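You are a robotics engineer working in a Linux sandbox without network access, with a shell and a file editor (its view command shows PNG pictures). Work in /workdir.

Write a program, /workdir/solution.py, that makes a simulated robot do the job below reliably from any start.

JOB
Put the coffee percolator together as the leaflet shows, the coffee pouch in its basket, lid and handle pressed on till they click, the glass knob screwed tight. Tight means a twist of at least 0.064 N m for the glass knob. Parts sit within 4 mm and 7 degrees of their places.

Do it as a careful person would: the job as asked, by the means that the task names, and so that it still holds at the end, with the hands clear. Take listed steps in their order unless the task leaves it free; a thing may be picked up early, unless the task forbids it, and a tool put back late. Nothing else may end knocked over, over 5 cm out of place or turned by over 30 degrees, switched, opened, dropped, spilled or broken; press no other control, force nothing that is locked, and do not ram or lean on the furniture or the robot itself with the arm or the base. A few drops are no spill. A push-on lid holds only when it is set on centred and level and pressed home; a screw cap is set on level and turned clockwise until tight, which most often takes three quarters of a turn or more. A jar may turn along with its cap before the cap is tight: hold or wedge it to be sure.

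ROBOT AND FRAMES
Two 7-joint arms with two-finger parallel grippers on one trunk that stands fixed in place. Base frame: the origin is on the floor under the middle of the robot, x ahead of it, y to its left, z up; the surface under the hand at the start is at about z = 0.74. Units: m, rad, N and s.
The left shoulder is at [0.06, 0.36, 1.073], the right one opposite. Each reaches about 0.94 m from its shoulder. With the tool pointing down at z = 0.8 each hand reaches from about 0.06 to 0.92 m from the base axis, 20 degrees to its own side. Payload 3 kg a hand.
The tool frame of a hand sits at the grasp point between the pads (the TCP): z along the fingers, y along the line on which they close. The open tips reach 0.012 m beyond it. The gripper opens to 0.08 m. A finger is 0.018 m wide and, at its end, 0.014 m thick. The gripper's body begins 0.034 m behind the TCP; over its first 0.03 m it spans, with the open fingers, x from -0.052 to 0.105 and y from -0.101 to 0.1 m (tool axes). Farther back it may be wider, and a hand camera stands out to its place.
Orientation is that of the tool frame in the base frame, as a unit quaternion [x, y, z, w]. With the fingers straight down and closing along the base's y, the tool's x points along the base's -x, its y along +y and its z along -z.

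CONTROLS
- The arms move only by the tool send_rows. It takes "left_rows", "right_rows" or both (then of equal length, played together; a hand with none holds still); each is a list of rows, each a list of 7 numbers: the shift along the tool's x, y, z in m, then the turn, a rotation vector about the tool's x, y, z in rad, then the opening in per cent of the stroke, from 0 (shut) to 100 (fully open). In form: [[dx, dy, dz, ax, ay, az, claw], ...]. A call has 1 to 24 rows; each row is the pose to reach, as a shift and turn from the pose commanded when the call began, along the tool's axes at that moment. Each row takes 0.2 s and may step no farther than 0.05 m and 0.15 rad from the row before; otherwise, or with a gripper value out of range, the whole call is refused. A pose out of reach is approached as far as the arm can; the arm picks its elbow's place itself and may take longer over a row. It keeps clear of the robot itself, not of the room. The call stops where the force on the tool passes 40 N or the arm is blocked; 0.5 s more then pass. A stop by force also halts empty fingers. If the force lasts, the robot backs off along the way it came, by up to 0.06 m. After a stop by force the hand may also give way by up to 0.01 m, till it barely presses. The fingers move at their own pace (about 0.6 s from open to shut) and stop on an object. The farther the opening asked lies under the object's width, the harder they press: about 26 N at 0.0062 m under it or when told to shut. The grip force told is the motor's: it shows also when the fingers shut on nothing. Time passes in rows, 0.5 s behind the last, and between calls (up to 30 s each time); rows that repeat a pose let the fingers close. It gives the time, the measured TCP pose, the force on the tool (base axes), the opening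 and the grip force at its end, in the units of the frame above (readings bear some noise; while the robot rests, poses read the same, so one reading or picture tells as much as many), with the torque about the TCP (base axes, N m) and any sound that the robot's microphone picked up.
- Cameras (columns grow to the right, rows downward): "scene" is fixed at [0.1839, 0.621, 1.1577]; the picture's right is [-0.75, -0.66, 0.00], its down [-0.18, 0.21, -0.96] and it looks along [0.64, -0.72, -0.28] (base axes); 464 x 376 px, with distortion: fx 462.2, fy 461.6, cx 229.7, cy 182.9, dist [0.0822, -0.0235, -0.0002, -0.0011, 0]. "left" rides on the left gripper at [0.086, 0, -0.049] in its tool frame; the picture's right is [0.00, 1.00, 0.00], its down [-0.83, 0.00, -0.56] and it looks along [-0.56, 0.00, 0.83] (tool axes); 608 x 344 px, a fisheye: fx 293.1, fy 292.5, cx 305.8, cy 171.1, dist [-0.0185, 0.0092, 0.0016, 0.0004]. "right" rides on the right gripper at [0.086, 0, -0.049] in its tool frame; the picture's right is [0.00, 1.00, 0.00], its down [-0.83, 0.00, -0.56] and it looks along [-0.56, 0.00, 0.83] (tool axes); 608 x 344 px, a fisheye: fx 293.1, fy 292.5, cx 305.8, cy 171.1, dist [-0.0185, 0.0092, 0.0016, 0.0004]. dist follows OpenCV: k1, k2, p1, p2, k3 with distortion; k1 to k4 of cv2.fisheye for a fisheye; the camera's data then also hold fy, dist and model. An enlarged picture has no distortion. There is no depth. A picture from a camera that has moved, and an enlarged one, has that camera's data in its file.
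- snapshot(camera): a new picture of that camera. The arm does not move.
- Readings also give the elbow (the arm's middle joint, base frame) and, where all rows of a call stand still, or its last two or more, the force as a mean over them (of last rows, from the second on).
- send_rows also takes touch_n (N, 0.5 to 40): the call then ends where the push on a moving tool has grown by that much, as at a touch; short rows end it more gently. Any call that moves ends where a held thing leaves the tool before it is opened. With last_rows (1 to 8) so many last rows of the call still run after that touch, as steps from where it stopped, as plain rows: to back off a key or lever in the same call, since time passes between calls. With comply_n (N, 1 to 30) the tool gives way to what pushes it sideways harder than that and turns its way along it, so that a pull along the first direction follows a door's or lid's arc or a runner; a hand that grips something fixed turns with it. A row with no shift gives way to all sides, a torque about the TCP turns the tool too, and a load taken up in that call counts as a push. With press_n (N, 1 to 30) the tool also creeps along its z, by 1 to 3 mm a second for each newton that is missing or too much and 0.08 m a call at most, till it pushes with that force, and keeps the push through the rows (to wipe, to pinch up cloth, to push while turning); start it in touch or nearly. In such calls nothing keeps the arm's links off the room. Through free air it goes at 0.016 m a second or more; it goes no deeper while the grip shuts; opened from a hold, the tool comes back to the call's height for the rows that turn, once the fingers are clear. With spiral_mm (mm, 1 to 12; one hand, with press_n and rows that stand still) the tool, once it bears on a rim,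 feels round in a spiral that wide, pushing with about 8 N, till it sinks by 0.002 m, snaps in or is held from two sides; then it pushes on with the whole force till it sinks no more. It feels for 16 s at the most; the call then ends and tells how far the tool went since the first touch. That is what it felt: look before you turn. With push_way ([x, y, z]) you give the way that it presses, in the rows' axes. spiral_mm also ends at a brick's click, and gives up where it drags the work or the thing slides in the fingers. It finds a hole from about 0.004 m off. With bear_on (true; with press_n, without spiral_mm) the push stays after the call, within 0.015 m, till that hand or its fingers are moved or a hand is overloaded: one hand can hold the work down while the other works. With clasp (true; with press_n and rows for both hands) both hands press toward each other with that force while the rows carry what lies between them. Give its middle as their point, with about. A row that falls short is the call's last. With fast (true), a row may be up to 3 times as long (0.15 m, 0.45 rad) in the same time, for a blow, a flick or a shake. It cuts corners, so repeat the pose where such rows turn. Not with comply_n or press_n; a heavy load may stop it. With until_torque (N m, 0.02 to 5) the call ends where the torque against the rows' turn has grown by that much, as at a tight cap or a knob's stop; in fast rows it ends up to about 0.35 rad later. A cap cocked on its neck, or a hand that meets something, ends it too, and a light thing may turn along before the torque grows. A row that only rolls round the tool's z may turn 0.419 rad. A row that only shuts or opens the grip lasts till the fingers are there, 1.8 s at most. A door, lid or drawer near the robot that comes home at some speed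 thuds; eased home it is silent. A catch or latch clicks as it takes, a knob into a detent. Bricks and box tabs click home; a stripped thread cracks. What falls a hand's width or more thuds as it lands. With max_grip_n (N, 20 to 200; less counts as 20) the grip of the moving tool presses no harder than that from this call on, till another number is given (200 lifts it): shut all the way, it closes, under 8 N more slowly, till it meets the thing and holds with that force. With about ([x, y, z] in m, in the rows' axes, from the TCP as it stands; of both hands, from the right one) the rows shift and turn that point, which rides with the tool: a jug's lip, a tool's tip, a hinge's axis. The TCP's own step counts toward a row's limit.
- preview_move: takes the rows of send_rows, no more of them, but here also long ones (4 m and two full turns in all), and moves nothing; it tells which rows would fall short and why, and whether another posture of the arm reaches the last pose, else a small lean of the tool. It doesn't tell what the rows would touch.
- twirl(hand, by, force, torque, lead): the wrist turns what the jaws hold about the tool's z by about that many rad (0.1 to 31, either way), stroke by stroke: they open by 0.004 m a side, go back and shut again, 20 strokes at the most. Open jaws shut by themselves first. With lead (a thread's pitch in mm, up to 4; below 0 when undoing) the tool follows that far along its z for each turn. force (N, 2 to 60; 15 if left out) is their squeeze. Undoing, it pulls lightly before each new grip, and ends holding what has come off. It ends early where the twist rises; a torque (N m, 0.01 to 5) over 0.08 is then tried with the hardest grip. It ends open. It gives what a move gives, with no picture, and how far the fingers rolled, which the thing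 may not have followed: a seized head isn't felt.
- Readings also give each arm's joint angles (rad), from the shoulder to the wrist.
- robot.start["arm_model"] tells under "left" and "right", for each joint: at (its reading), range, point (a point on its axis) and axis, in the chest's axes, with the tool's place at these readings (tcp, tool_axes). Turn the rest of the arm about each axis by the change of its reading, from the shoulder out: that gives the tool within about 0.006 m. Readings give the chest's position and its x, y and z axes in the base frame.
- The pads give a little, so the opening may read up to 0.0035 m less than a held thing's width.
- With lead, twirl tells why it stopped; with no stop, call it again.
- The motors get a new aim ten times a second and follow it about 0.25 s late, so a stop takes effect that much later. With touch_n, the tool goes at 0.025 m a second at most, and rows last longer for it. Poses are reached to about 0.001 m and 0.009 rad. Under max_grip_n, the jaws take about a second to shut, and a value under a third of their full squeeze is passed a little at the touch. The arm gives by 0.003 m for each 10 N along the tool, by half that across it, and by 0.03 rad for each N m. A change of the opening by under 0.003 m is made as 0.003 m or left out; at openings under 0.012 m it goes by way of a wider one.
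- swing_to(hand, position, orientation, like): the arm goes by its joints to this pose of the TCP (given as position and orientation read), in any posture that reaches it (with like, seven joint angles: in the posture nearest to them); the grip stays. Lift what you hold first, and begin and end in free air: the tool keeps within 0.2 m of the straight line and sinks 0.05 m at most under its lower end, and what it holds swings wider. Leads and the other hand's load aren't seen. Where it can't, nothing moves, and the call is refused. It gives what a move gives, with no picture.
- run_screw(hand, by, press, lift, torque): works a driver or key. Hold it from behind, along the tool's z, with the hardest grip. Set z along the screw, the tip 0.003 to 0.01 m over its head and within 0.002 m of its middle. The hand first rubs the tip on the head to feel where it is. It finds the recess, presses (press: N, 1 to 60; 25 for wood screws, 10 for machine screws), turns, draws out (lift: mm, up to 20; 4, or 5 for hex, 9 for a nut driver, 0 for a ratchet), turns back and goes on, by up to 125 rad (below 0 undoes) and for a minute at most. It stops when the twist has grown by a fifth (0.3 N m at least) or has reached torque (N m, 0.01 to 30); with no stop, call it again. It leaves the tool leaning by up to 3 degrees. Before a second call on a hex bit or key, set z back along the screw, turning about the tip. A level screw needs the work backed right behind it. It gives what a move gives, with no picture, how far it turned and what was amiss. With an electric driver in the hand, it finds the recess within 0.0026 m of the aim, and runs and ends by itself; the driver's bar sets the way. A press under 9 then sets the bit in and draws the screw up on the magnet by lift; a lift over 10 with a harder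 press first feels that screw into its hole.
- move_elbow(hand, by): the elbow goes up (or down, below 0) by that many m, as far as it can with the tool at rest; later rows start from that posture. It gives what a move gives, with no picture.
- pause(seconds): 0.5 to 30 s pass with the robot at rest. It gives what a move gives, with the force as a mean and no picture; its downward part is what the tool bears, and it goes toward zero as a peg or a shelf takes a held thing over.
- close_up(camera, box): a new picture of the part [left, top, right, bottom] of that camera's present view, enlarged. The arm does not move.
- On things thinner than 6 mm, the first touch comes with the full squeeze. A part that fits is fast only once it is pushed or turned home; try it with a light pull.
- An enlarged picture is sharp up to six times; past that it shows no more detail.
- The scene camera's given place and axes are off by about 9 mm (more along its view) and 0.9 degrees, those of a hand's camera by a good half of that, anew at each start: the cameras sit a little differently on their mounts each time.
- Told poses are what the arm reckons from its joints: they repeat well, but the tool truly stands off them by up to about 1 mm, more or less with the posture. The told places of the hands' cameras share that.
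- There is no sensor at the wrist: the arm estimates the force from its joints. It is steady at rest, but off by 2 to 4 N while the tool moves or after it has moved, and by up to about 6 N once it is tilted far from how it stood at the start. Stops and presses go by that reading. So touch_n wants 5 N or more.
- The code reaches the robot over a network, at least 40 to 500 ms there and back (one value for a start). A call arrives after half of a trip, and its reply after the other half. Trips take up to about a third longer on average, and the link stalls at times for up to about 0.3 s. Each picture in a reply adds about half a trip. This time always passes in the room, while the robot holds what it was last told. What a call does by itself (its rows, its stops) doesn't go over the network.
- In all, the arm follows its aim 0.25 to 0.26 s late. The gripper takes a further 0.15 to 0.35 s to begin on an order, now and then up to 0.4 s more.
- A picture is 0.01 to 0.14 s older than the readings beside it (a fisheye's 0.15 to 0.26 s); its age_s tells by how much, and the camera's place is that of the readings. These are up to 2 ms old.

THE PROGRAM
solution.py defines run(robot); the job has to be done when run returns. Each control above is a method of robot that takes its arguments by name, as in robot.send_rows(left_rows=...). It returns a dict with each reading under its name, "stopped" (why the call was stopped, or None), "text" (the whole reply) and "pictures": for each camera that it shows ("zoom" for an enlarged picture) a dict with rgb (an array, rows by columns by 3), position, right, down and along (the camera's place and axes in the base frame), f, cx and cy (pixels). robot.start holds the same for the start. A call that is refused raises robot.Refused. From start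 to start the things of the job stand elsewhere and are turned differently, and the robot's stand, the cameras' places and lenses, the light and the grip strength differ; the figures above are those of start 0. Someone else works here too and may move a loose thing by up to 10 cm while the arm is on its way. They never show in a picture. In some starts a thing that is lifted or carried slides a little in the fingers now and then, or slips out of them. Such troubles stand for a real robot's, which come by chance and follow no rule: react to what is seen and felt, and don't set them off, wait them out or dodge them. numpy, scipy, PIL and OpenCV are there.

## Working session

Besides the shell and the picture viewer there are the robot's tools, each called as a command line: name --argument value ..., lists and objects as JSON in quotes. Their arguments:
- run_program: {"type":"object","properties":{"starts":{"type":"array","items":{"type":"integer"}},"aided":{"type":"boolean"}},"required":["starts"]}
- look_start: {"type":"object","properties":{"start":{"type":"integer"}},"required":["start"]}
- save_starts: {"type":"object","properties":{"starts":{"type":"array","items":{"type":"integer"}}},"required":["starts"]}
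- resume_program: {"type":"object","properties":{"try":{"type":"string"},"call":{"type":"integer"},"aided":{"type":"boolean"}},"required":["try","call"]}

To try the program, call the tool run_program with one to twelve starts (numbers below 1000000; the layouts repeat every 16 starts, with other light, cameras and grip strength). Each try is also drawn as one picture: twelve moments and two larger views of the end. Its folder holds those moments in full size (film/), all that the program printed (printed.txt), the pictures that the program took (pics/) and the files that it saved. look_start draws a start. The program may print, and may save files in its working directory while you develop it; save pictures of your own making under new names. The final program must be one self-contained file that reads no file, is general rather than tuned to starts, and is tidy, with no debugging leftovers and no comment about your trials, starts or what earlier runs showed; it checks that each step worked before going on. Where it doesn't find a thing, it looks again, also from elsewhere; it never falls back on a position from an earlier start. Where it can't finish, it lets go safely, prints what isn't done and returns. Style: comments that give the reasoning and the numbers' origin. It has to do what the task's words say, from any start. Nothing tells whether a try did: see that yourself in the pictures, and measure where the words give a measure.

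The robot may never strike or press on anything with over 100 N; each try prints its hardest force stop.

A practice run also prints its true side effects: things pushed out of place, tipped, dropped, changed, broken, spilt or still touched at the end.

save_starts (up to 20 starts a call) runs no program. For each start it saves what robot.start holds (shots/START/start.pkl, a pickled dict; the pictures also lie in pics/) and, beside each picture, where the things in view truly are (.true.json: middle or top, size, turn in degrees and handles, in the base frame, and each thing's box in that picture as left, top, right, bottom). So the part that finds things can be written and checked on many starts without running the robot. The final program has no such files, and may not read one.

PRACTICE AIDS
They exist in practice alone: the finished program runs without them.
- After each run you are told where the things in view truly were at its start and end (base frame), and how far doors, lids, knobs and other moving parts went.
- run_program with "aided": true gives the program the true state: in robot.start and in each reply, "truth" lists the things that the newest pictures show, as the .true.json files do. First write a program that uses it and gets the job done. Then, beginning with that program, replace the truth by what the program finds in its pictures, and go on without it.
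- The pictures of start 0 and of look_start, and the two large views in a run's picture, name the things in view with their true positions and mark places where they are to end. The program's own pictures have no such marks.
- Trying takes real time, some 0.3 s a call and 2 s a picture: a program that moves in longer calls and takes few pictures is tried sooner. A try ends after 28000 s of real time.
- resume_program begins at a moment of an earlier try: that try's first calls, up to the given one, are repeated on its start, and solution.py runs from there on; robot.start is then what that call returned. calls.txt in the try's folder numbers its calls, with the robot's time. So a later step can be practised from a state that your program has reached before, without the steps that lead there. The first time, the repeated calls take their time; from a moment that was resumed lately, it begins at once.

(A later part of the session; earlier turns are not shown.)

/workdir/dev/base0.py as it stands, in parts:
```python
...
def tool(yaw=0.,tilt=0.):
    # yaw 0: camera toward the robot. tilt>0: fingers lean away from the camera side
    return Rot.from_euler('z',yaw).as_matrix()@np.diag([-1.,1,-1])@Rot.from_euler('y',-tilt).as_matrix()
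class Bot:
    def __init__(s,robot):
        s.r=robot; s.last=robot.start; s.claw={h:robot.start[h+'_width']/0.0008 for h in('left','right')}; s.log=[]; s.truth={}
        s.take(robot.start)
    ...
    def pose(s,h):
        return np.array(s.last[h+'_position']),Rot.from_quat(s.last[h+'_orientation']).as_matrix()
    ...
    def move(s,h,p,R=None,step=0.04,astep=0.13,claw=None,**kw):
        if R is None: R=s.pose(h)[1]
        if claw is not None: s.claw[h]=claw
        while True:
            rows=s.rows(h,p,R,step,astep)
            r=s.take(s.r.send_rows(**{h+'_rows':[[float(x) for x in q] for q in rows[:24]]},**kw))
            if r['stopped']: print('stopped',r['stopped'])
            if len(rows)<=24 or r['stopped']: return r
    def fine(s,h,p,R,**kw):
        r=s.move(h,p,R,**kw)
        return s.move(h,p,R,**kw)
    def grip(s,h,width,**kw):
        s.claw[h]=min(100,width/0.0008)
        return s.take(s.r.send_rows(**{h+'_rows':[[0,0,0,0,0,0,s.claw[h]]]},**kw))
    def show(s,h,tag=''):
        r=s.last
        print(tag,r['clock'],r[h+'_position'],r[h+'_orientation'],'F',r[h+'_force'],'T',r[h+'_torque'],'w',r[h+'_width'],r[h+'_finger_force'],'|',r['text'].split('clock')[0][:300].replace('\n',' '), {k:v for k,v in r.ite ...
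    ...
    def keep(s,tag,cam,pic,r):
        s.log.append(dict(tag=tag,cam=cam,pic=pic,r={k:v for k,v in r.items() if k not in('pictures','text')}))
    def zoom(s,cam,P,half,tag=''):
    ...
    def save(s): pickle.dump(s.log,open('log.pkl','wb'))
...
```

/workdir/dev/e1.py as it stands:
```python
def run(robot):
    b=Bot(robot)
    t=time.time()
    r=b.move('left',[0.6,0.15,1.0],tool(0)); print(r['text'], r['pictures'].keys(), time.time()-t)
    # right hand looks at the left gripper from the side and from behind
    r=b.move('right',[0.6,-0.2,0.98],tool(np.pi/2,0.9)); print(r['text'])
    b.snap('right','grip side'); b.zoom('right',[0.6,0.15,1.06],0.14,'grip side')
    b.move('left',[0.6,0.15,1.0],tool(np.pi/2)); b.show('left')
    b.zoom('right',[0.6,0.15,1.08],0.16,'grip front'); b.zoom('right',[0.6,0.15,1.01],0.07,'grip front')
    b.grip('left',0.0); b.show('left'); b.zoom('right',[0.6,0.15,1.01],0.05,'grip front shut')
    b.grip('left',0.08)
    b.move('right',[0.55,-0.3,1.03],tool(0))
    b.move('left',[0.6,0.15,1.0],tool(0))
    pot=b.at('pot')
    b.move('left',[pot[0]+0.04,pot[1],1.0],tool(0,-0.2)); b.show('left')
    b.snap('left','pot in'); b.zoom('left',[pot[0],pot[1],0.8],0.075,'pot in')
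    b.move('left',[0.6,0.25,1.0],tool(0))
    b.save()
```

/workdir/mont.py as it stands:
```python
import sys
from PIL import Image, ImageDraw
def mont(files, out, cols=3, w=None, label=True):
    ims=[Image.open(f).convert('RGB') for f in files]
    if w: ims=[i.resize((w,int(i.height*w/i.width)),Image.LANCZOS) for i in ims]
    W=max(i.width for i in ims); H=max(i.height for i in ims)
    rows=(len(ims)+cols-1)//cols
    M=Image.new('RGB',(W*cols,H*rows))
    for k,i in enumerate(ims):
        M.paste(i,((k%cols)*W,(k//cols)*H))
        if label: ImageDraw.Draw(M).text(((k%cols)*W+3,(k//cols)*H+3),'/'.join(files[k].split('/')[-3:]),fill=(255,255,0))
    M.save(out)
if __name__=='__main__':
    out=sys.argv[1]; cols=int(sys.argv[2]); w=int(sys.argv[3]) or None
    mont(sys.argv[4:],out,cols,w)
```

run_program --starts '[0]' --aided true

```text
start 0: the program crashed; ended at 7 s after 3 calls; force stops 0; side effects: none; picture: runs/003_start0/film.png
truly, at the start (base frame, m): percolator pot middle [0.68, -0.021, 0.809], turned 46.0 degrees; pump stem middle [0.736, 0.21, 0.811], turned 137.0 degrees; basket spring middle [0.709, 0.136, 0.749], turned 103.0 degrees; coffee basket middle [0.864, 0.112, 0.76], turned -179.0 degrees; coffee pouch middle [0.848, 0.255, 0.753], turned 118.0 degrees; spreader plate middle [0.619, -0.358, 0.748], turned 165.0 degrees; percolator lid middle [0.758, -0.317, 0.756], turned -27.0 degrees; glass knob middle [0.704, -0.452, 0.756], turned 92.0 degrees; wooden handle middle [0.854, -0.064, 0.753], turned 90.0 degrees
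truly, at the end (base frame, m): percolator pot middle [0.68, -0.021, 0.809], turned 46.0 degrees; pump stem middle [0.736, 0.21, 0.811], turned 137.0 degrees; basket spring middle [0.709, 0.136, 0.749], turned 103.0 degrees; coffee basket middle [0.864, 0.112, 0.76], turned -179.0 degrees; coffee pouch middle [0.848, 0.255, 0.753], turned 118.0 degrees; spreader plate middle [0.619, -0.358, 0.748], turned 165.0 degrees; percolator lid middle [0.758, -0.317, 0.756], turned -27.0 degrees; glass knob middle [0.704, -0.452, 0.756], turned 92.0 degrees; wooden handle middle [0.854, -0.064, 0.753], turned 90.0 degrees
clock: 1.8
left_position: [0.6002, 0.1496, 1.0007]
left_orientation: [-0.002, 1.0, 0.001, 0.0]
left_force: [0.0, -1.2, 0.6]
left_torque: [0.08, -0.06, -0.16]
left_width: 0.0801
left_finger_force: 0.1
left_joint angles: [0.209, 0.171, 0.168, 2.04, -0.038, 0.934, 0.401]
left_elbow: [0.1879, 0.319, 1.3701]
right_position: [0.5406, -0.2892, 1.0299]
right_orientation: [0.0, 1.0, 0.0, 0.0]
right_force: [-0.3, -0.1, 0.3]
right_torque: [-0.16, -0.14, -0.03]
right_width: 0.0801
right_finger_force: 0.1
right_joint angles: [0.063, -0.134, 0.08, 2.337, 0.014, 0.939, 0.136]
right_elbow: [0.0991, -0.3511, 1.3971]
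left joints allow a turn about the tool's z of: [4.014, -1.745]
chest position: [-0.0003, 0.0002, 1.0731]
chest axes: [[1.0, 0.0, 0.0002], [0.0, 1.0, -0.0001], [-0.0002, 0.0001, 1.0]] dict_keys([]) 0.47090673446655273
clock: 5.7
left_position: [0.6, 0.1498, 1.0001]
left_orientation: [-0.001, 1.0, 0.0, 0.0]
left_force: [0.1, -2.3, 0.1]
left_torque: [0.24, -0.05, -0.12]
left_width: 0.0801
left_finger_force: 0.0
left_joint angles: [0.209, 0.171, 0.168, 2.044, -0.035, 0.93, 0.398]
left_elbow: [0.1879, 0.319, 1.371]
right_position: [0.6001, -0.2003, 0.9796]
right_orientation: [0.636, -0.636, -0.31, -0.307]
right_force: [-3.4, 2.1, 0.8]
right_torque: [-0.42, -0.19, -0.3]
right_width: 0.0801
right_finger_force: 0.1
right_joint angles: [0.134, 0.202, -0.073, 2.164, 1.11, 1.087, -2.225]
right_elbow: [0.204, -0.3472, 1.3659]
right joints allow a turn about the tool's z of: [4.189, -1.396]
chest position: [-0.0, 0.0001, 1.0731]
chest axes: [[1.0, 0.0, 0.0], [0.0, 1.0, 0.0], [0.0, 0.0, 1.0]]
Traceback (most recent call last):
  File "solution.py", line 65, in run
    b.snap('right','grip side'); b.zoom('right',[0.6,0.15,1.06],0.14,'grip side')
                                 ~~~~~~^^^^^^^^^^^^^^^^^^^^^^^^^^^^^^^^^^^^^^^^^^
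  File "solution.py", line 49, in zoom
    p,R=s.pose(cam); pos=p+R@[0.086,0,-0.049]; A=np.array([[0,1,0],[-0.8277,0,-0.5613],[-0.5613,0,0.8277]])@R.T
        ~~~~~~^^^^^
  File "solution.py", line 17, in pose
    return np.array(s.last[h+'_position']),Rot.from_quat(s.last[h+'_orientation']).as_matrix()
                    ~~~~~~^^^^^^^^^^^^^^^
KeyError: 'right_position'
```

```bash
cd /workdir/dev; sed -i 's/        s.last=r$/        s.last={**s.last,**r}/' base0.py; cat base0.py e1.py > ../solution.py
```

```text
(no output)
```

run_program --starts '[0]' --aided true

```text
start 0: the program ran to its end; ended at 31 s after 16 calls; force stops 0; side effects: none; picture: runs/004_start0/film.png
truly, at the start (base frame, m): percolator pot middle [0.68, -0.021, 0.809], turned 46.0 degrees; pump stem middle [0.736, 0.21, 0.811], turned 137.0 degrees; basket spring middle [0.709, 0.136, 0.749], turned 103.0 degrees; coffee basket middle [0.864, 0.112, 0.76], turned -179.0 degrees; coffee pouch middle [0.848, 0.255, 0.753], turned 118.0 degrees; spreader plate middle [0.619, -0.358, 0.748], turned 165.0 degrees; percolator lid middle [0.758, -0.317, 0.756], turned -27.0 degrees; glass knob middle [0.704, -0.452, 0.756], turned 92.0 degrees; wooden handle middle [0.854, -0.064, 0.753], turned 90.0 degrees
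truly, at the end (base frame, m): percolator pot middle [0.68, -0.021, 0.809], turned 46.0 degrees; pump stem middle [0.736, 0.21, 0.811], turned 137.0 degrees; basket spring middle [0.709, 0.136, 0.749], turned 103.0 degrees; coffee basket middle [0.864, 0.112, 0.76], turned -179.0 degrees; coffee pouch middle [0.848, 0.255, 0.753], turned 118.0 degrees; spreader plate middle [0.619, -0.358, 0.748], turned 165.0 degrees; percolator lid middle [0.758, -0.317, 0.756], turned -27.0 degrees; glass knob middle [0.704, -0.452, 0.756], turned 92.0 degrees; wooden handle middle [0.854, -0.064, 0.753], turned 90.0 degrees
clock: 1.8
left_position: [0.6002, 0.1496, 1.0007]
left_orientation: [-0.002, 1.0, 0.001, 0.0]
left_force: [0.0, -1.2, 0.6]
left_torque: [0.08, -0.06, -0.16]
left_width: 0.0801
left_finger_force: 0.1
left_joint angles: [0.209, 0.171, 0.168, 2.04, -0.038, 0.934, 0.401]
left_elbow: [0.1879, 0.319, 1.3701]
right_position: [0.5406, -0.2892, 1.0299]
right_orientation: [0.0, 1.0, 0.0, 0.0]
right_force: [-0.3, -0.1, 0.3]
right_torque: [-0.16, -0.14, -0.03]
right_width: 0.0801
right_finger_force: 0.1
right_joint angles: [0.063, -0.134, 0.08, 2.337, 0.014, 0.939, 0.136]
right_elbow: [0.0991, -0.3511, 1.3971]
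left joints allow a turn about the tool's z of: [4.014, -1.745]
chest position: [-0.0003, 0.0002, 1.0731]
chest axes: [[1.0, 0.0, 0.0002], [0.0, 1.0, -0.0001], [-0.0002, 0.0001, 1.0]] dict_keys([]) 0.4792180061340332
clock: 5.7
left_position: [0.6, 0.1498, 1.0001]
left_orientation: [-0.001, 1.0, 0.0, 0.0]
left_force: [0.1, -2.3, 0.1]
left_torque: [0.24, -0.05, -0.12]
left_width: 0.0801
left_finger_force: 0.0
left_joint angles: [0.209, 0.171, 0.168, 2.044, -0.035, 0.93, 0.398]
left_elbow: [0.1879, 0.319, 1.371]
right_position: [0.6001, -0.2003, 0.9796]
right_orientation: [0.636, -0.636, -0.31, -0.307]
right_force: [-3.4, 2.1, 0.8]
right_torque: [-0.42, -0.19, -0.3]
right_width: 0.0801
right_finger_force: 0.1
right_joint angles: [0.134, 0.202, -0.073, 2.164, 1.11, 1.087, -2.225]
right_elbow: [0.204, -0.3472, 1.3659]
right joints allow a turn about the tool's z of: [4.189, -1.396]
chest position: [-0.0, 0.0001, 1.0731]
chest axes: [[1.0, 0.0, 0.0], [0.0, 1.0, 0.0], [0.0, 0.0, 1.0]]
 10.5 [0.5999, 0.1496, 1.0001] [-0.707, 0.707, 0.001, 0.0] F [-0.9, -1.6, -1.5] T [0.11, -0.06, 0.01] w 0.0801 0.1 |  {}
 14.0 [0.5999, 0.1497, 1.0001] [-0.706, 0.708, 0.001, 0.0] F [-0.8, -1.8, -1.6] T [0.14, -0.04, 0.03] w 0.0 20.4 |  {}
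 26.2 [0.7168, -0.0162, 0.9998] [-0.002, 0.995, -0.001, -0.096] F [0.7, -0.8, 0.2] T [-0.06, 0.11, -0.08] w 0.0794 0.1 |  {}
```

```bash
cd /workdir; ls runs/004_start0 runs/004_start0/pics | head -40; python3 mont.py /tmp/a.png 3 0 $(ls runs/004_start0/pics/*.png | grep -v 000_ | tail -n +2)
```

```text
runs/004_start0:
calls.txt
film
film.png
log.pkl
pics
printed.txt
solution.py

runs/004_start0/pics:
000_left.json
000_left.png
000_right.json
000_right.png
000_scene.json
000_scene.png
004_right.json
004_right.png
005_zoom.json
005_zoom.png
007_zoom.json
007_zoom.png
009_zoom.json
009_zoom.png
011_zoom.json
011_zoom.png
018_left.json
018_left.png
019_zoom.json
019_zoom.png
```

View /tmp/a.png

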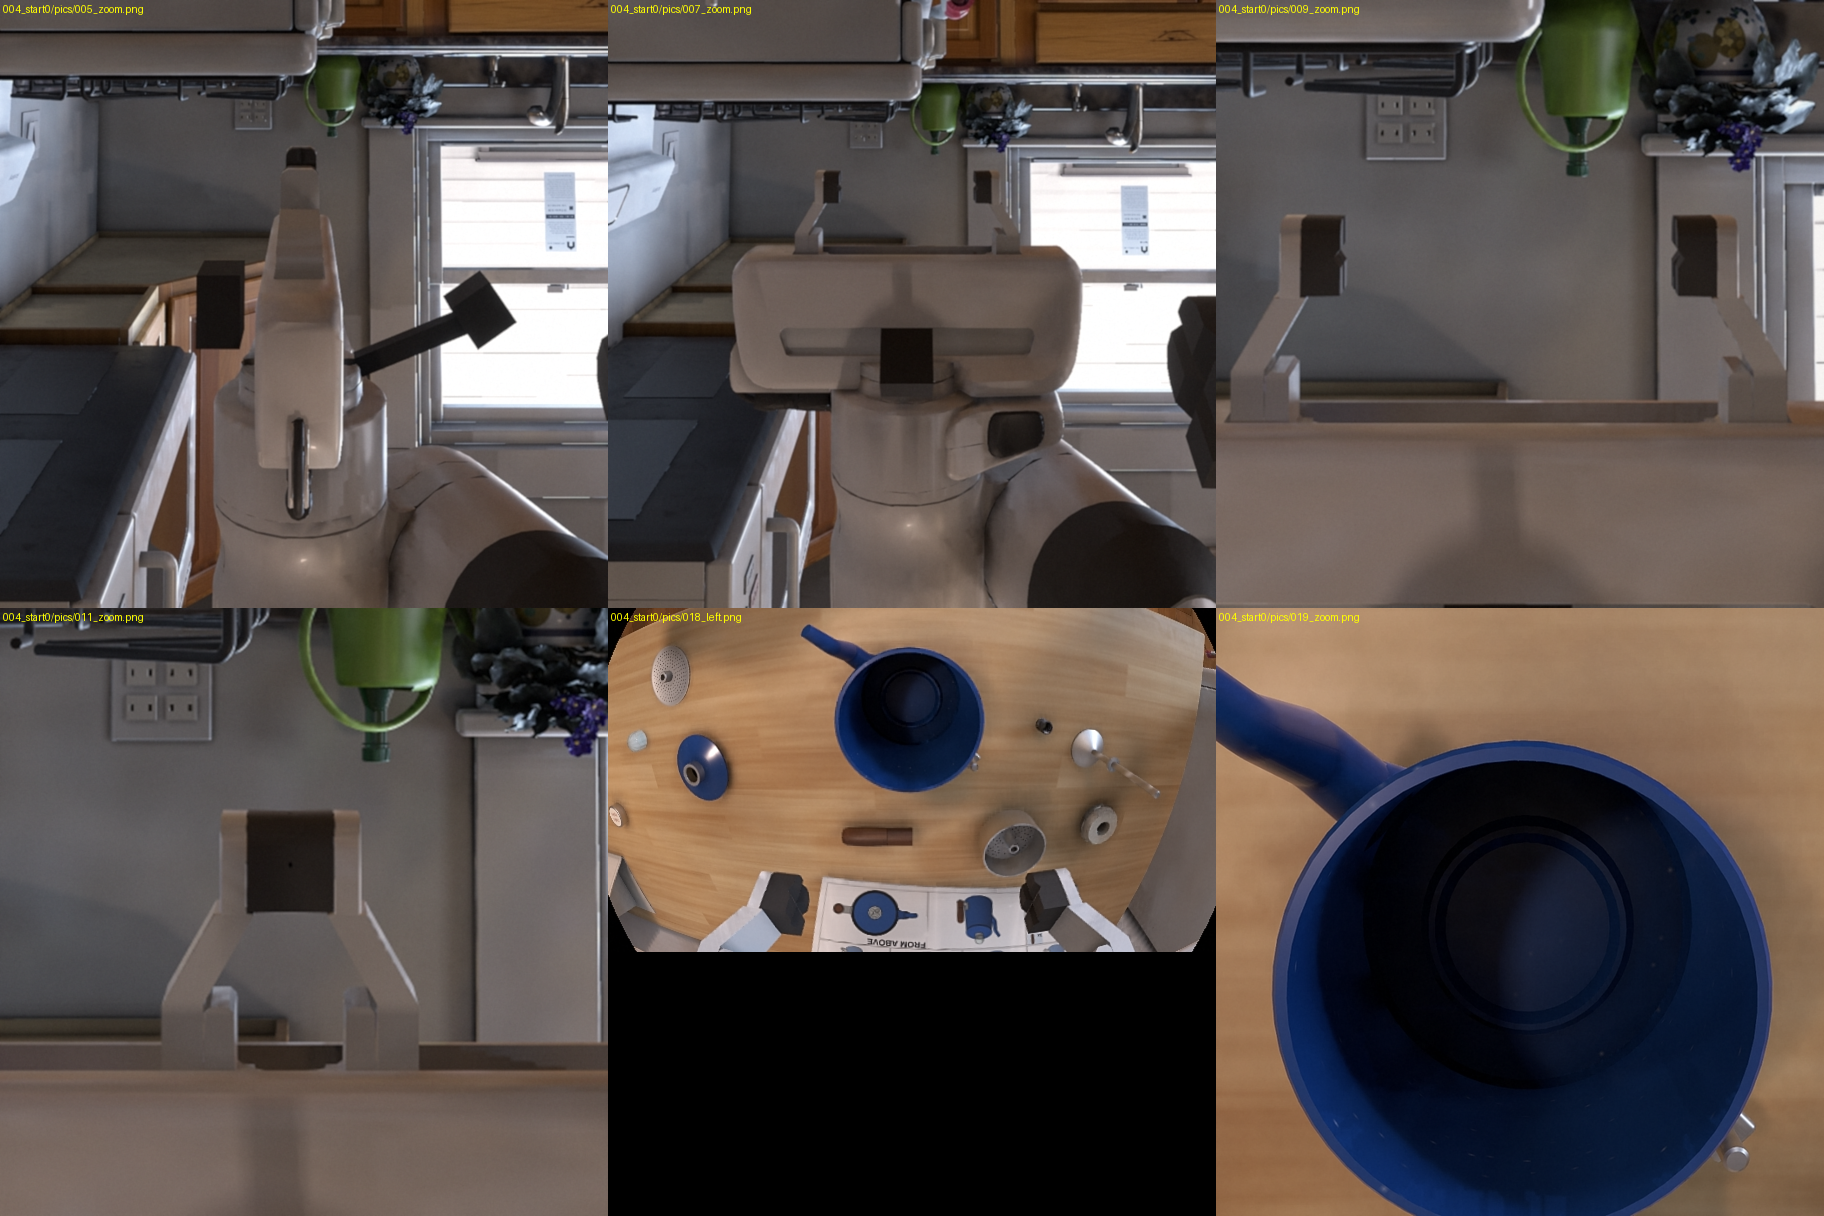

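```bash
cd /workdir/dev; cat > e2.py <<'EOF'
def run(robot):
    b=Bot(robot)
    T={k:np.array(v['centre']) for k,v in b.truth.items()}
    def at(n): return [v for k,v in T.items() if k.endswith(n)][0]
    b.zoom('left',b.pose('left')[0]+[0,0.04,0],0.02,'pad')
    for h,o,sg,items in (('left','right',1,[('stem',0.868,0.03,0,-0.055,0.085),('spring',0.758,0.04,0,0,0.025),('pouch',0.765,0.08,0,-0.01,0.045),('basket',0.772,0.03,-np.pi/2,-0.01,0.055)]),
                         ('right','left',-1,[('plate',0.758,0.04,0,-0.008,0.055),('lid',0.772,0.06,0,-0.01,0.06),('knob',0.766,0.06,0,-0.005,0.03)])):
        for n,z,op,yaw,dz,half in items:
            P=at(n)
            b.move(o,[0.5,-sg*0.3,1.05],tool(0))
            b.move(h,[P[0],P[1],0.97],tool(yaw),claw=100)
            b.zoom(h,P,half,n+' top')
            b.move(h,[P[0],P[1],0.97],tool(yaw),claw=op/0.0008)
            b.move(h,[P[0],P[1],z+0.02],tool(yaw)); b.fine(h,[P[0],P[1],z],tool(yaw),step=0.01)
            b.grip(h,0,max_grip_n=20); b.show(h,n)
            b.move(h,[P[0],P[1],1.05],tool(yaw)); b.show(h,n)
            b.zoom(h,b.pose(h)[0]+[0,0,-0.015],0.05,n+' held')
            b.move(h,[0.55,sg*0.05,1.05],tool(-sg*np.pi/2))
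            b.move(o,[0.55,-sg*0.14,1.05+dz+0.0437],tool(sg*np.pi/2,0.975))
            b.zoom(o,[0.55,sg*0.05,1.05+dz],half,n+' side')
            if n not in('spring','stem'):
                b.move(h,[0.55,sg*0.05,1.15],tool(-sg*np.pi/2,0.5))
                b.zoom(o,[0.55,sg*0.05,1.15+dz],half,n+' under')
            b.move(o,[0.5,-sg*0.3,1.05],tool(0))
            b.move(h,[P[0],P[1],1.05],tool(yaw))
            b.move(h,[P[0],P[1],z+0.02],tool(yaw)); b.fine(h,[P[0],P[1],z],tool(yaw),step=0.01)
            b.grip(h,op); b.move(h,[P[0],P[1],1.0],tool(yaw))
            b.save()
EOF
cat base0.py e2.py > ../solution.py
```

```text
(no output)
```

run_program --starts '[10]' --aided true

```text
start 10: the program ran to its end; ended at 277 s after 151 calls; force stops 0; side effects: none; picture: runs/005_start10/film.png
truly, at the start (base frame, m): percolator pot middle [0.77, -0.089, 0.809], turned -21.0 degrees; pump stem middle [0.667, 0.201, 0.811], turned 175.0 degrees; basket spring middle [0.796, 0.277, 0.749], turned -8.0 degrees; coffee basket middle [0.595, 0.006, 0.76], turned -7.0 degrees; coffee pouch middle [0.774, 0.165, 0.753], turned -74.0 degrees; spreader plate middle [0.601, -0.358, 0.748], turned 35.0 degrees; percolator lid middle [0.741, -0.312, 0.756], turned 13.0 degrees; glass knob middle [0.706, -0.439, 0.756], turned 26.0 degrees; wooden handle middle [0.843, -0.36, 0.753], turned -71.0 degrees
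truly, at the end (base frame, m): percolator pot middle [0.77, -0.089, 0.809], turned -21.0 degrees; pump stem middle [0.667, 0.202, 0.811], turned 175.0 degrees; basket spring middle [0.577, 0.071, 0.749], turned -65.0 degrees; coffee basket middle [0.595, 0.007, 0.76], turned -23.0 degrees; coffee pouch middle [0.777, 0.164, 0.753], turned -75.0 degrees; spreader plate middle [0.601, -0.358, 0.748], turned 34.0 degrees; percolator lid middle [0.74, -0.312, 0.756], turned 11.0 degrees; glass knob middle [0.705, -0.439, 0.756], turned 27.0 degrees; wooden handle middle [0.843, -0.36, 0.753], turned -71.0 degrees; cider spice tin middle [0.85, -0.62, 0.749], turned -90.0 degrees; red gift box left inner wall middle [0.68, -0.749, 0.741], turned to -0.0 degrees (shut 90.0, open 0.0); red gift box left wall top middle [0.68, -0.778, 0.741], turned to -0.0 degrees (shut 90.0, open 0.0); red gift box left outer wall middle [0.68, -0.807, 0.741], turned to -0.0 degrees (shut 90.0, open 0.0)
truly, parts that move: red gift box left inner wall turns from 90 (shut) to 0 (open) degrees: -0 at the start, -0 to -0 on the way, -0 at the end; red gift box left wall top turns from 90 (shut) to 0 (open) degrees: -0 at the start, -0 to -0 on the way, -0 at the end; red gift box left outer wall turns from 90 (shut) to 0 (open) degrees: -0 at the start, -0 to -0 on the way, -0 at the end; red gift box left back ear turns from 90 (shut) to 0 (open) degrees: 0 at the start, 0 to 0 on the way, 0 at the end; red gift box left front ear turns from 90 (shut) to 0 (open) degrees: -0 at the start, -0 to -0 on the way, -0 at the end; red gift box left lid wing turns from 90 (shut) to 0 (open) degrees: 0 at the start, 0 to 0 on the way, 0 at the end
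stem 11.7 [0.667, 0.2011, 0.8688] [0.0, 1.0, 0.001, 0.002] F [-0.6, -0.3, 1.8] T [0.05, 0.0, 0.12] w 0.0076 28.9 |  {}
stem 13.5 [0.6669, 0.2007, 1.0498] [0.001, 1.0, 0.002, -0.003] F [-0.6, 0.7, 0.1] T [-0.11, -0.07, 0.15] w 0.0074 28.7 |  {}
spring 49.7 [0.7961, 0.277, 0.7577] [0.003, 1.0, 0.0, 0.004] F [-0.1, 0.0, 0.2] T [-0.01, 0.0, 0.13] w 0.0153 21.1 |  {}
spring 52.2 [0.7965, 0.2774, 1.0499] [0.0, 1.0, 0.001, -0.001] F [-0.3, 0.7, 0.0] T [-0.06, -0.06, 0.07] w 0.0153 21.2 |  {}
stopped stopped in row 13 (left hand): the held thing left the tool; the commanded pose is now the measured one
pouch 87.1 [0.7741, 0.1651, 0.7657] [0.0, 1.0, -0.004, 0.003] F [0.5, -0.1, 0.6] T [0.05, 0.1, 0.23] w 0.0512 19.2 |  {}
stopped stopped in row 7 (left hand): the held thing left the tool; the commanded pose is now the measured one
pouch 89.6 [0.7749, 0.1642, 0.9996] [0.0, 1.0, 0.002, -0.001] F [0.4, 0.5, -0.4] T [0.02, 0.09, 0.03] w 0.0307 0.0 |  {}
basket 129.9 [0.5947, 0.0059, 0.7722] [0.708, 0.706, -0.001, 0.002] F [-0.3, 1.0, 0.4] T [-0.05, 0.11, 0.25] w 0.0134 20.6 |  {}
basket 132.3 [0.5953, 0.0063, 1.05] [0.708, 0.707, 0.0, -0.001] F [1.1, -0.2, -0.8] T [0.02, 0.21, 0.08] w 0.0133 19.6 |  {}
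plate 168.0 [0.6012, -0.3577, 0.7579] [-0.003, 1.0, -0.003, -0.001] F [-0.6, -0.5, 0.6] T [0.09, -0.12, 0.02] w 0.0151 20.2 |  {}
plate 170.5 [0.5999, -0.3595, 1.0496] [0.003, 1.0, 0.001, 0.0] F [-0.5, -1.1, 0.3] T [0.08, -0.02, 0.0] w 0.0151 20.1 |  {}
lid 208.1 [0.7411, -0.3118, 0.7722] [0.002, 1.0, -0.003, 0.003] F [0.0, -1.2, 0.1] T [0.26, 0.22, 0.02] w 0.0315 17.5 |  {}
lid 210.4 [0.7415, -0.3127, 1.0498] [-0.003, 1.0, 0.001, -0.004] F [0.1, -0.5, -2.3] T [0.11, 0.04, 0.01] w 0.0315 17.2 |  {}
knob 247.9 [0.7066, -0.4398, 0.7658] [0.001, 1.0, -0.002, -0.001] F [-0.3, 0.3, 0.3] T [0.01, 0.11, 0.19] w 0.0309 17.1 |  {}
knob 250.3 [0.7058, -0.4392, 1.0501] [0.001, 1.0, -0.002, -0.002] F [0.6, -0.7, -0.8] T [0.15, 0.06, 0.02] w 0.0309 20.9 |  {}
```

```bash
cd /workdir; cat > sheet.py <<'EOF'
import sys,pickle,re
from PIL import Image, ImageDraw
def sheet(log,pat,out,cols,w):
    L=[(i,e) for i,e in enumerate(log) if re.search(pat,e['tag']+' #%d#'%i)]
    ims=[]
    for i,e in L:
        im=Image.fromarray(e['pic']['rgb']); s=w/max(im.size); im=im.resize((int(im.width*s),int(im.height*s)),Image.LANCZOS)
        ImageDraw.Draw(im).text((3,3),f"{i} {e['tag']}",fill=(255,255,0)); ims.append(im)
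    H=max(i.height for i in ims); M=Image.new('RGB',(w*cols,H*((len(ims)+cols-1)//cols)))
    for k,i in enumerate(ims): M.paste(i,((k%cols)*w,(k//cols)*H))
    M.save(out)
if __name__=='__main__':
    sheet(pickle.load(open(sys.argv[1]+'/log.pkl','rb')),sys.argv[2],'/tmp/a.png',int(sys.argv[3]),int(sys.argv[4]))
EOF
python3 sheet.py runs/005_start10 . 7 270
```

```text
(no output)
```

View /tmp/a.png

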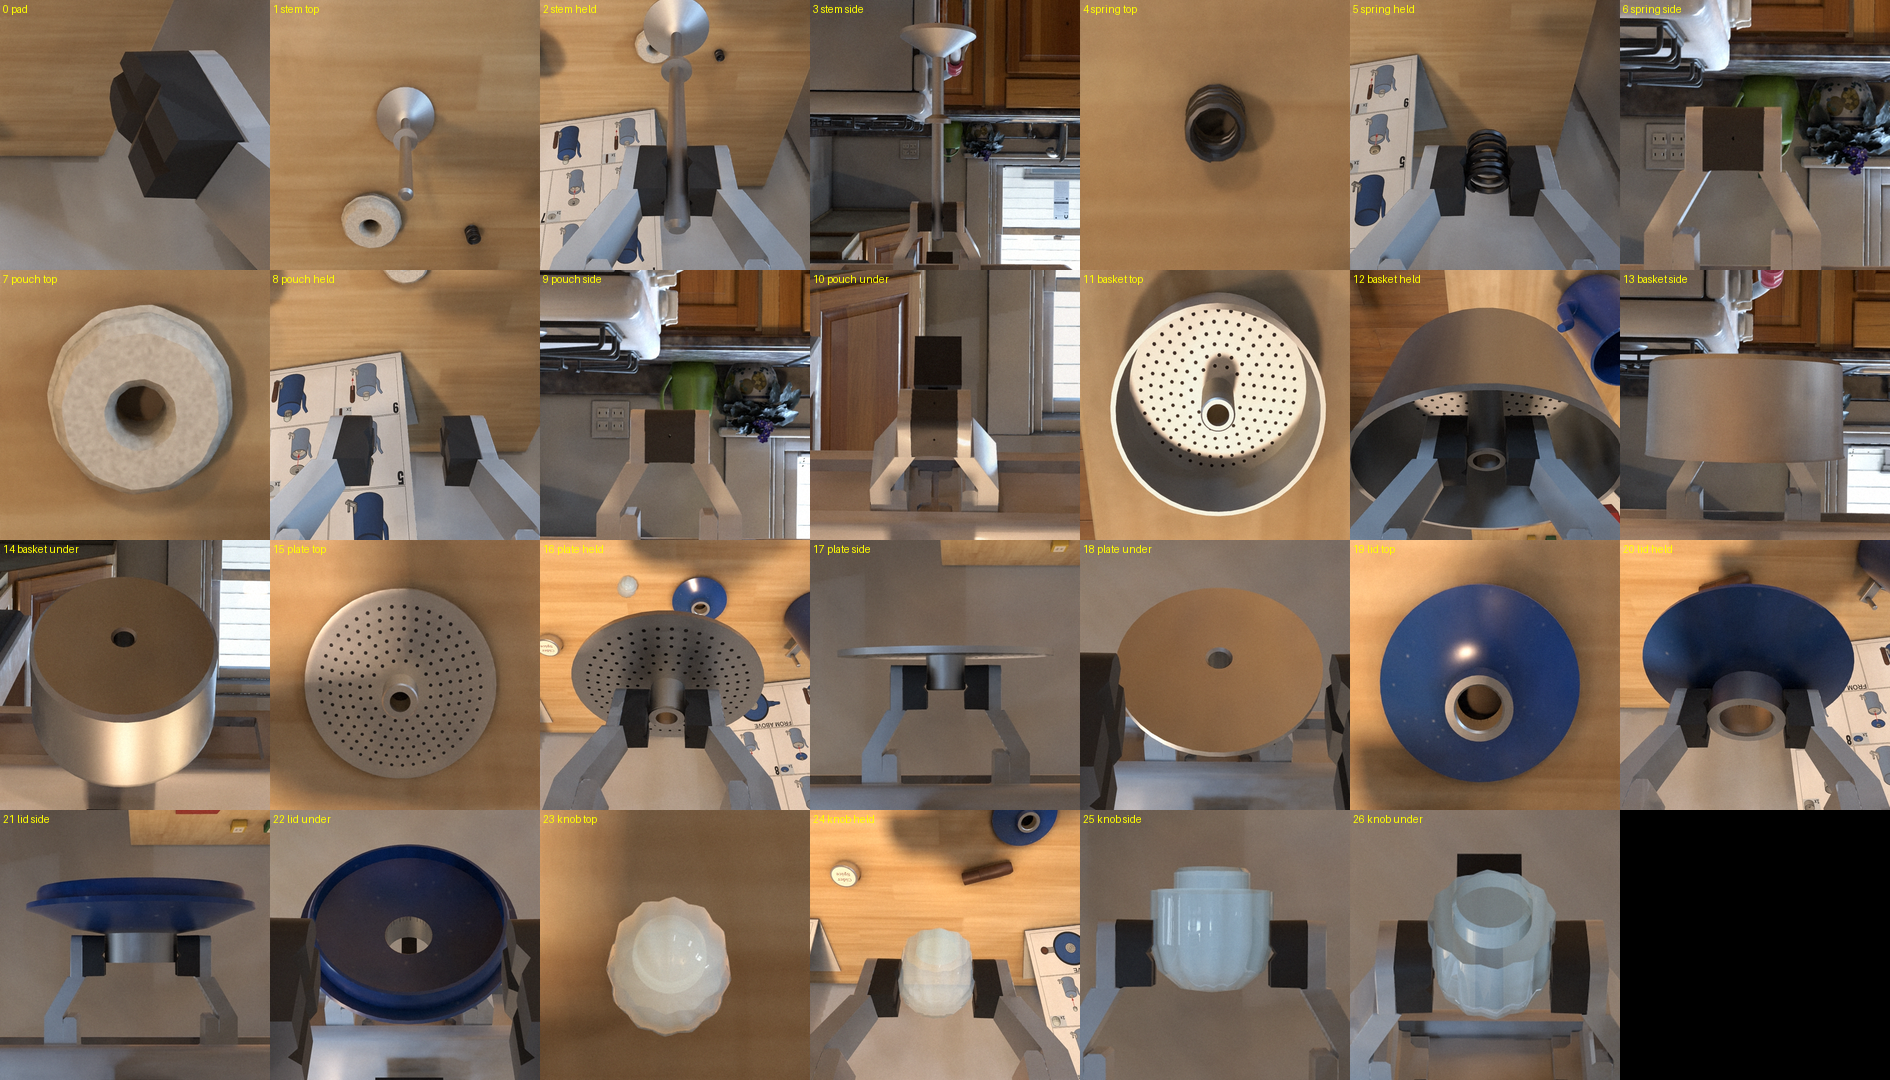

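```bash
cd /workdir; cat > rect.py <<'EOF'
import numpy as np, cv2, pickle
def proj(pic,P):
    v=(P-pic['position'])@np.array([pic['right'],pic['down'],pic['along']]).T
    return np.stack([pic['cx']+pic['f']*v[...,0]/v[...,2],pic['cy']+pic['f']*v[...,1]/v[...,2]],-1)
def rect(pic,O,ex,ez,xr,zr,s):
    xs=np.arange(xr[0]*s,xr[1]*s)/s; zs=np.arange(zr[1]*s,zr[0]*s,-1)/s
    P=O+xs[None,:,None]*1e-3*ex+zs[:,None,None]*1e-3*ez
    u=proj(pic,P).astype(np.float32)
    im=cv2.remap(pic['rgb'],u[...,0],u[...,1],cv2.INTER_CUBIC)
    im=(255*(im/255.)**0.7).astype(np.uint8); ov=im.copy()
    for x in range(xr[0],xr[1]):
        if x%5==0: cv2.line(ov,((x-xr[0])*s,0),((x-xr[0])*s,im.shape[0]),(255,255,0) if x%10==0 else (0,255,0),1)
    for z in range(zr[0],zr[1]):
        if z%5==0: cv2.line(ov,(0,(zr[1]-z)*s),(im.shape[1],(zr[1]-z)*s),(255,255,0) if z%10==0 else (0,255,0),1)
    im=cv2.addWeighted(im,0.75,ov,0.25,0)
    for x in range(xr[0],xr[1]):
        if x%10==0: cv2.putText(im,str(x),((x-xr[0])*s+1,10),0,0.35,(255,0,0))
    for z in range(zr[0],zr[1]):
        if z%10==0: cv2.putText(im,str(z),(0,(zr[1]-z)*s),0,0.35,(255,0,0))
    return im
def pack(ims,out,W=1800):
    rows=[];cur=[];w=0
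    for i in ims:
        if w+i.shape[1]>W: rows.append(cur);cur=[];w=0
        cur.append(i);w+=i.shape[1]
    rows.append(cur)
    H=sum(max(i.shape[0] for i in r) for r in rows); W=max(sum(i.shape[1] for i in r) for r in rows); M=np.zeros((H,W,3),np.uint8);y=0
    for r in rows:
        x=0
        for i in r: M[y:y+i.shape[0],x:x+i.shape[1]]=i;x+=i.shape[1]
        y+=max(i.shape[0] for i in r)
    cv2.imwrite(out,M[...,::-1])
if __name__=='__main__':
    L=pickle.load(open('runs/005_start10/log.pkl','rb'))
    ims=[]
    for i,h,xr,zr,s in((3,'left',(-35,35),(-140,25),6),(21,'right',(-55,55),(-45,40),8),(25,'right',(-25,25),(-35,20),9),(13,'left',(-50,50),(-40,20),7),(17,'right',(-50,50),(-25,40),7)):
        e=L[i]; ims.append(rect(e['pic'],np.array(e['r'][h+'_position']),np.array([1.,0,0]),np.array([0,0,1.]),xr,zr,s))
    pack([ims[0],np.vstack([ims[1],np.pad(ims[3],((0,0),(0,180),(0,0)))])[:1100],np.vstack([np.pad(ims[2],((0,0),(0,50),(0,0))),ims[4][:,:500]])],'/tmp/a.png',2000)
EOF
python3 rect.py
```

```text
Traceback (most recent call last):
  File "/workdir/rect.py", line 37, in <module>
    e=L[i]; ims.append(rect(e['pic'],np.array(e['r'][h+'_position']),np.array([1.,0,0]),np.array([0,0,1.]),xr,zr,s))
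                                              ~~~~~~^^^^^^^^^^^^^^^
KeyError: 'left_position'
```

View /tmp/a.png

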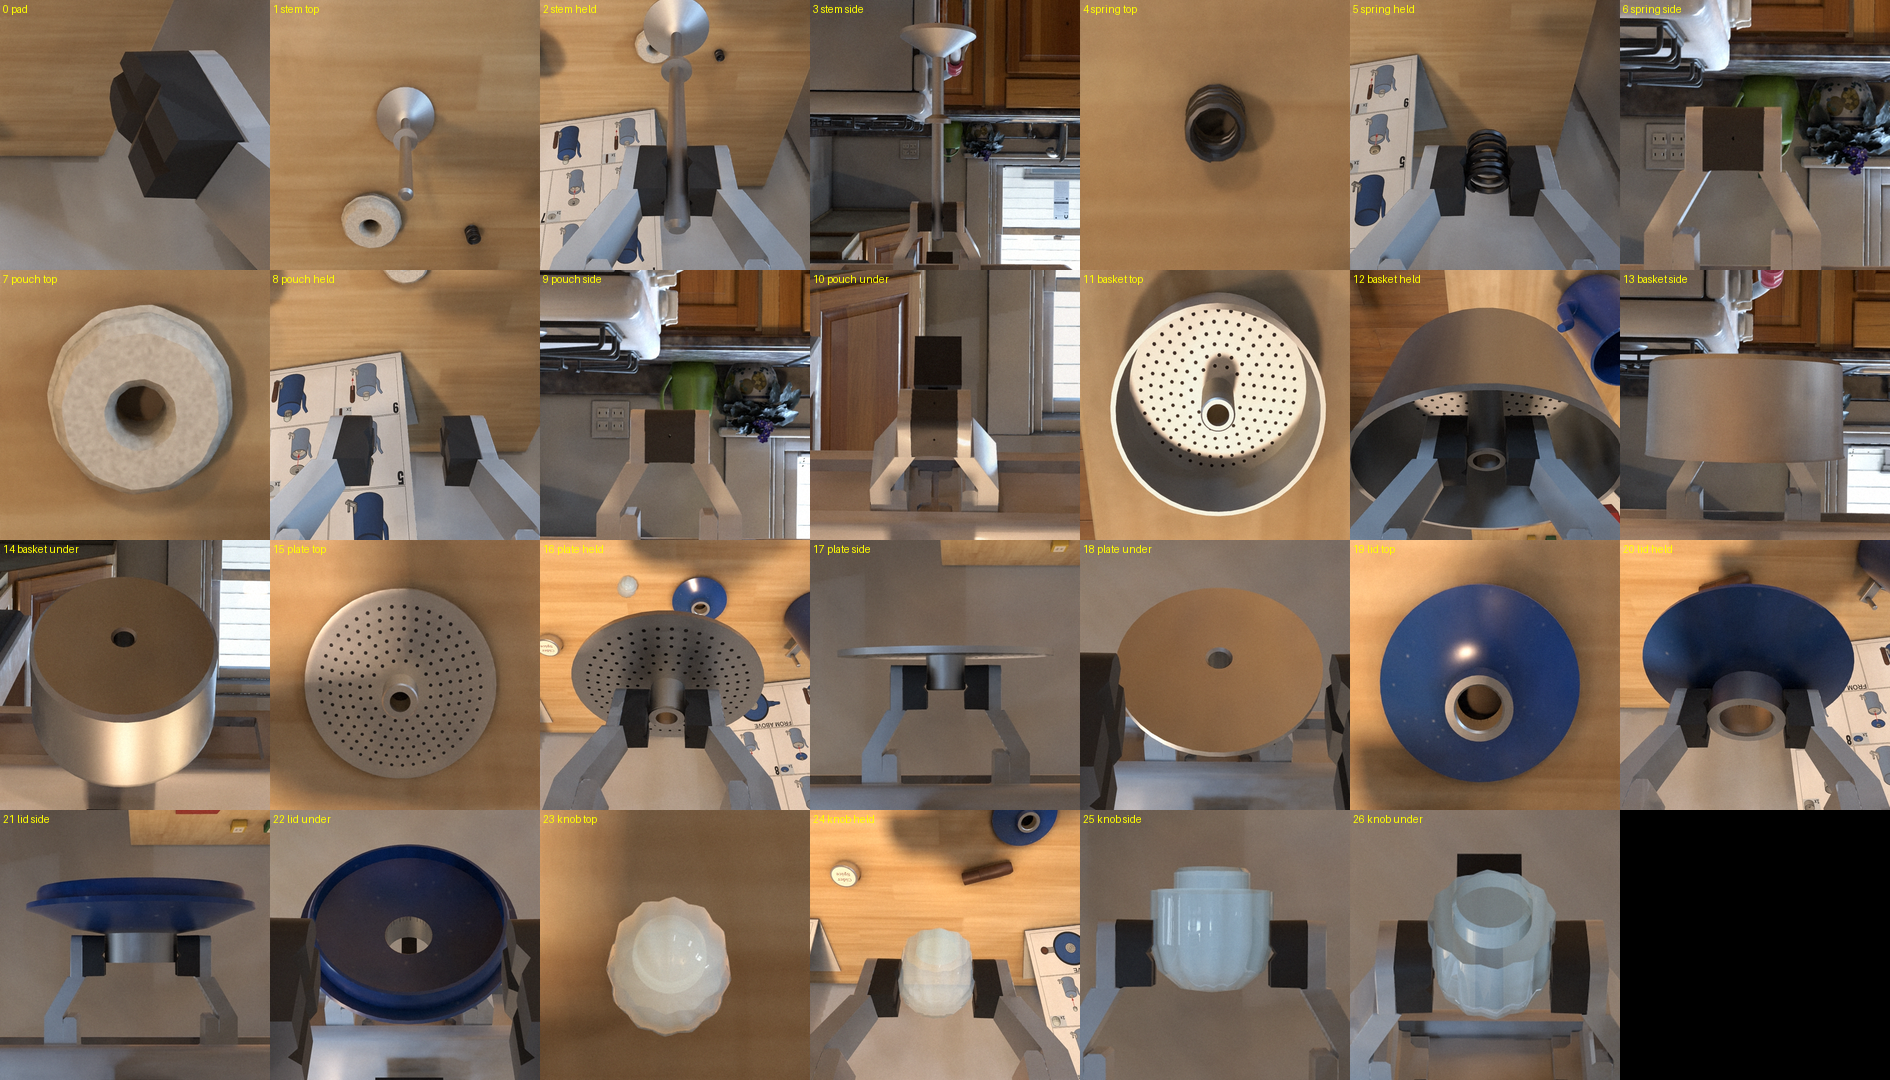

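```bash
cd /workdir; sed -i "s/np.array(e\['r'\]\[h+'_position'\])/np.array([0.55,0.05 if h=='left' else -0.05,1.05])/" rect.py; sed -i "s/self_placeholder//; s/r={k:v for k,v in r.items() if k not in('pictures','text')}/r={k:v for k,v in s.last.items() if k not in('pictures','text','arm_model')}/" dev/base0.py; rm /tmp/a.png; python3 rect.py
```

```text
(no output)
```

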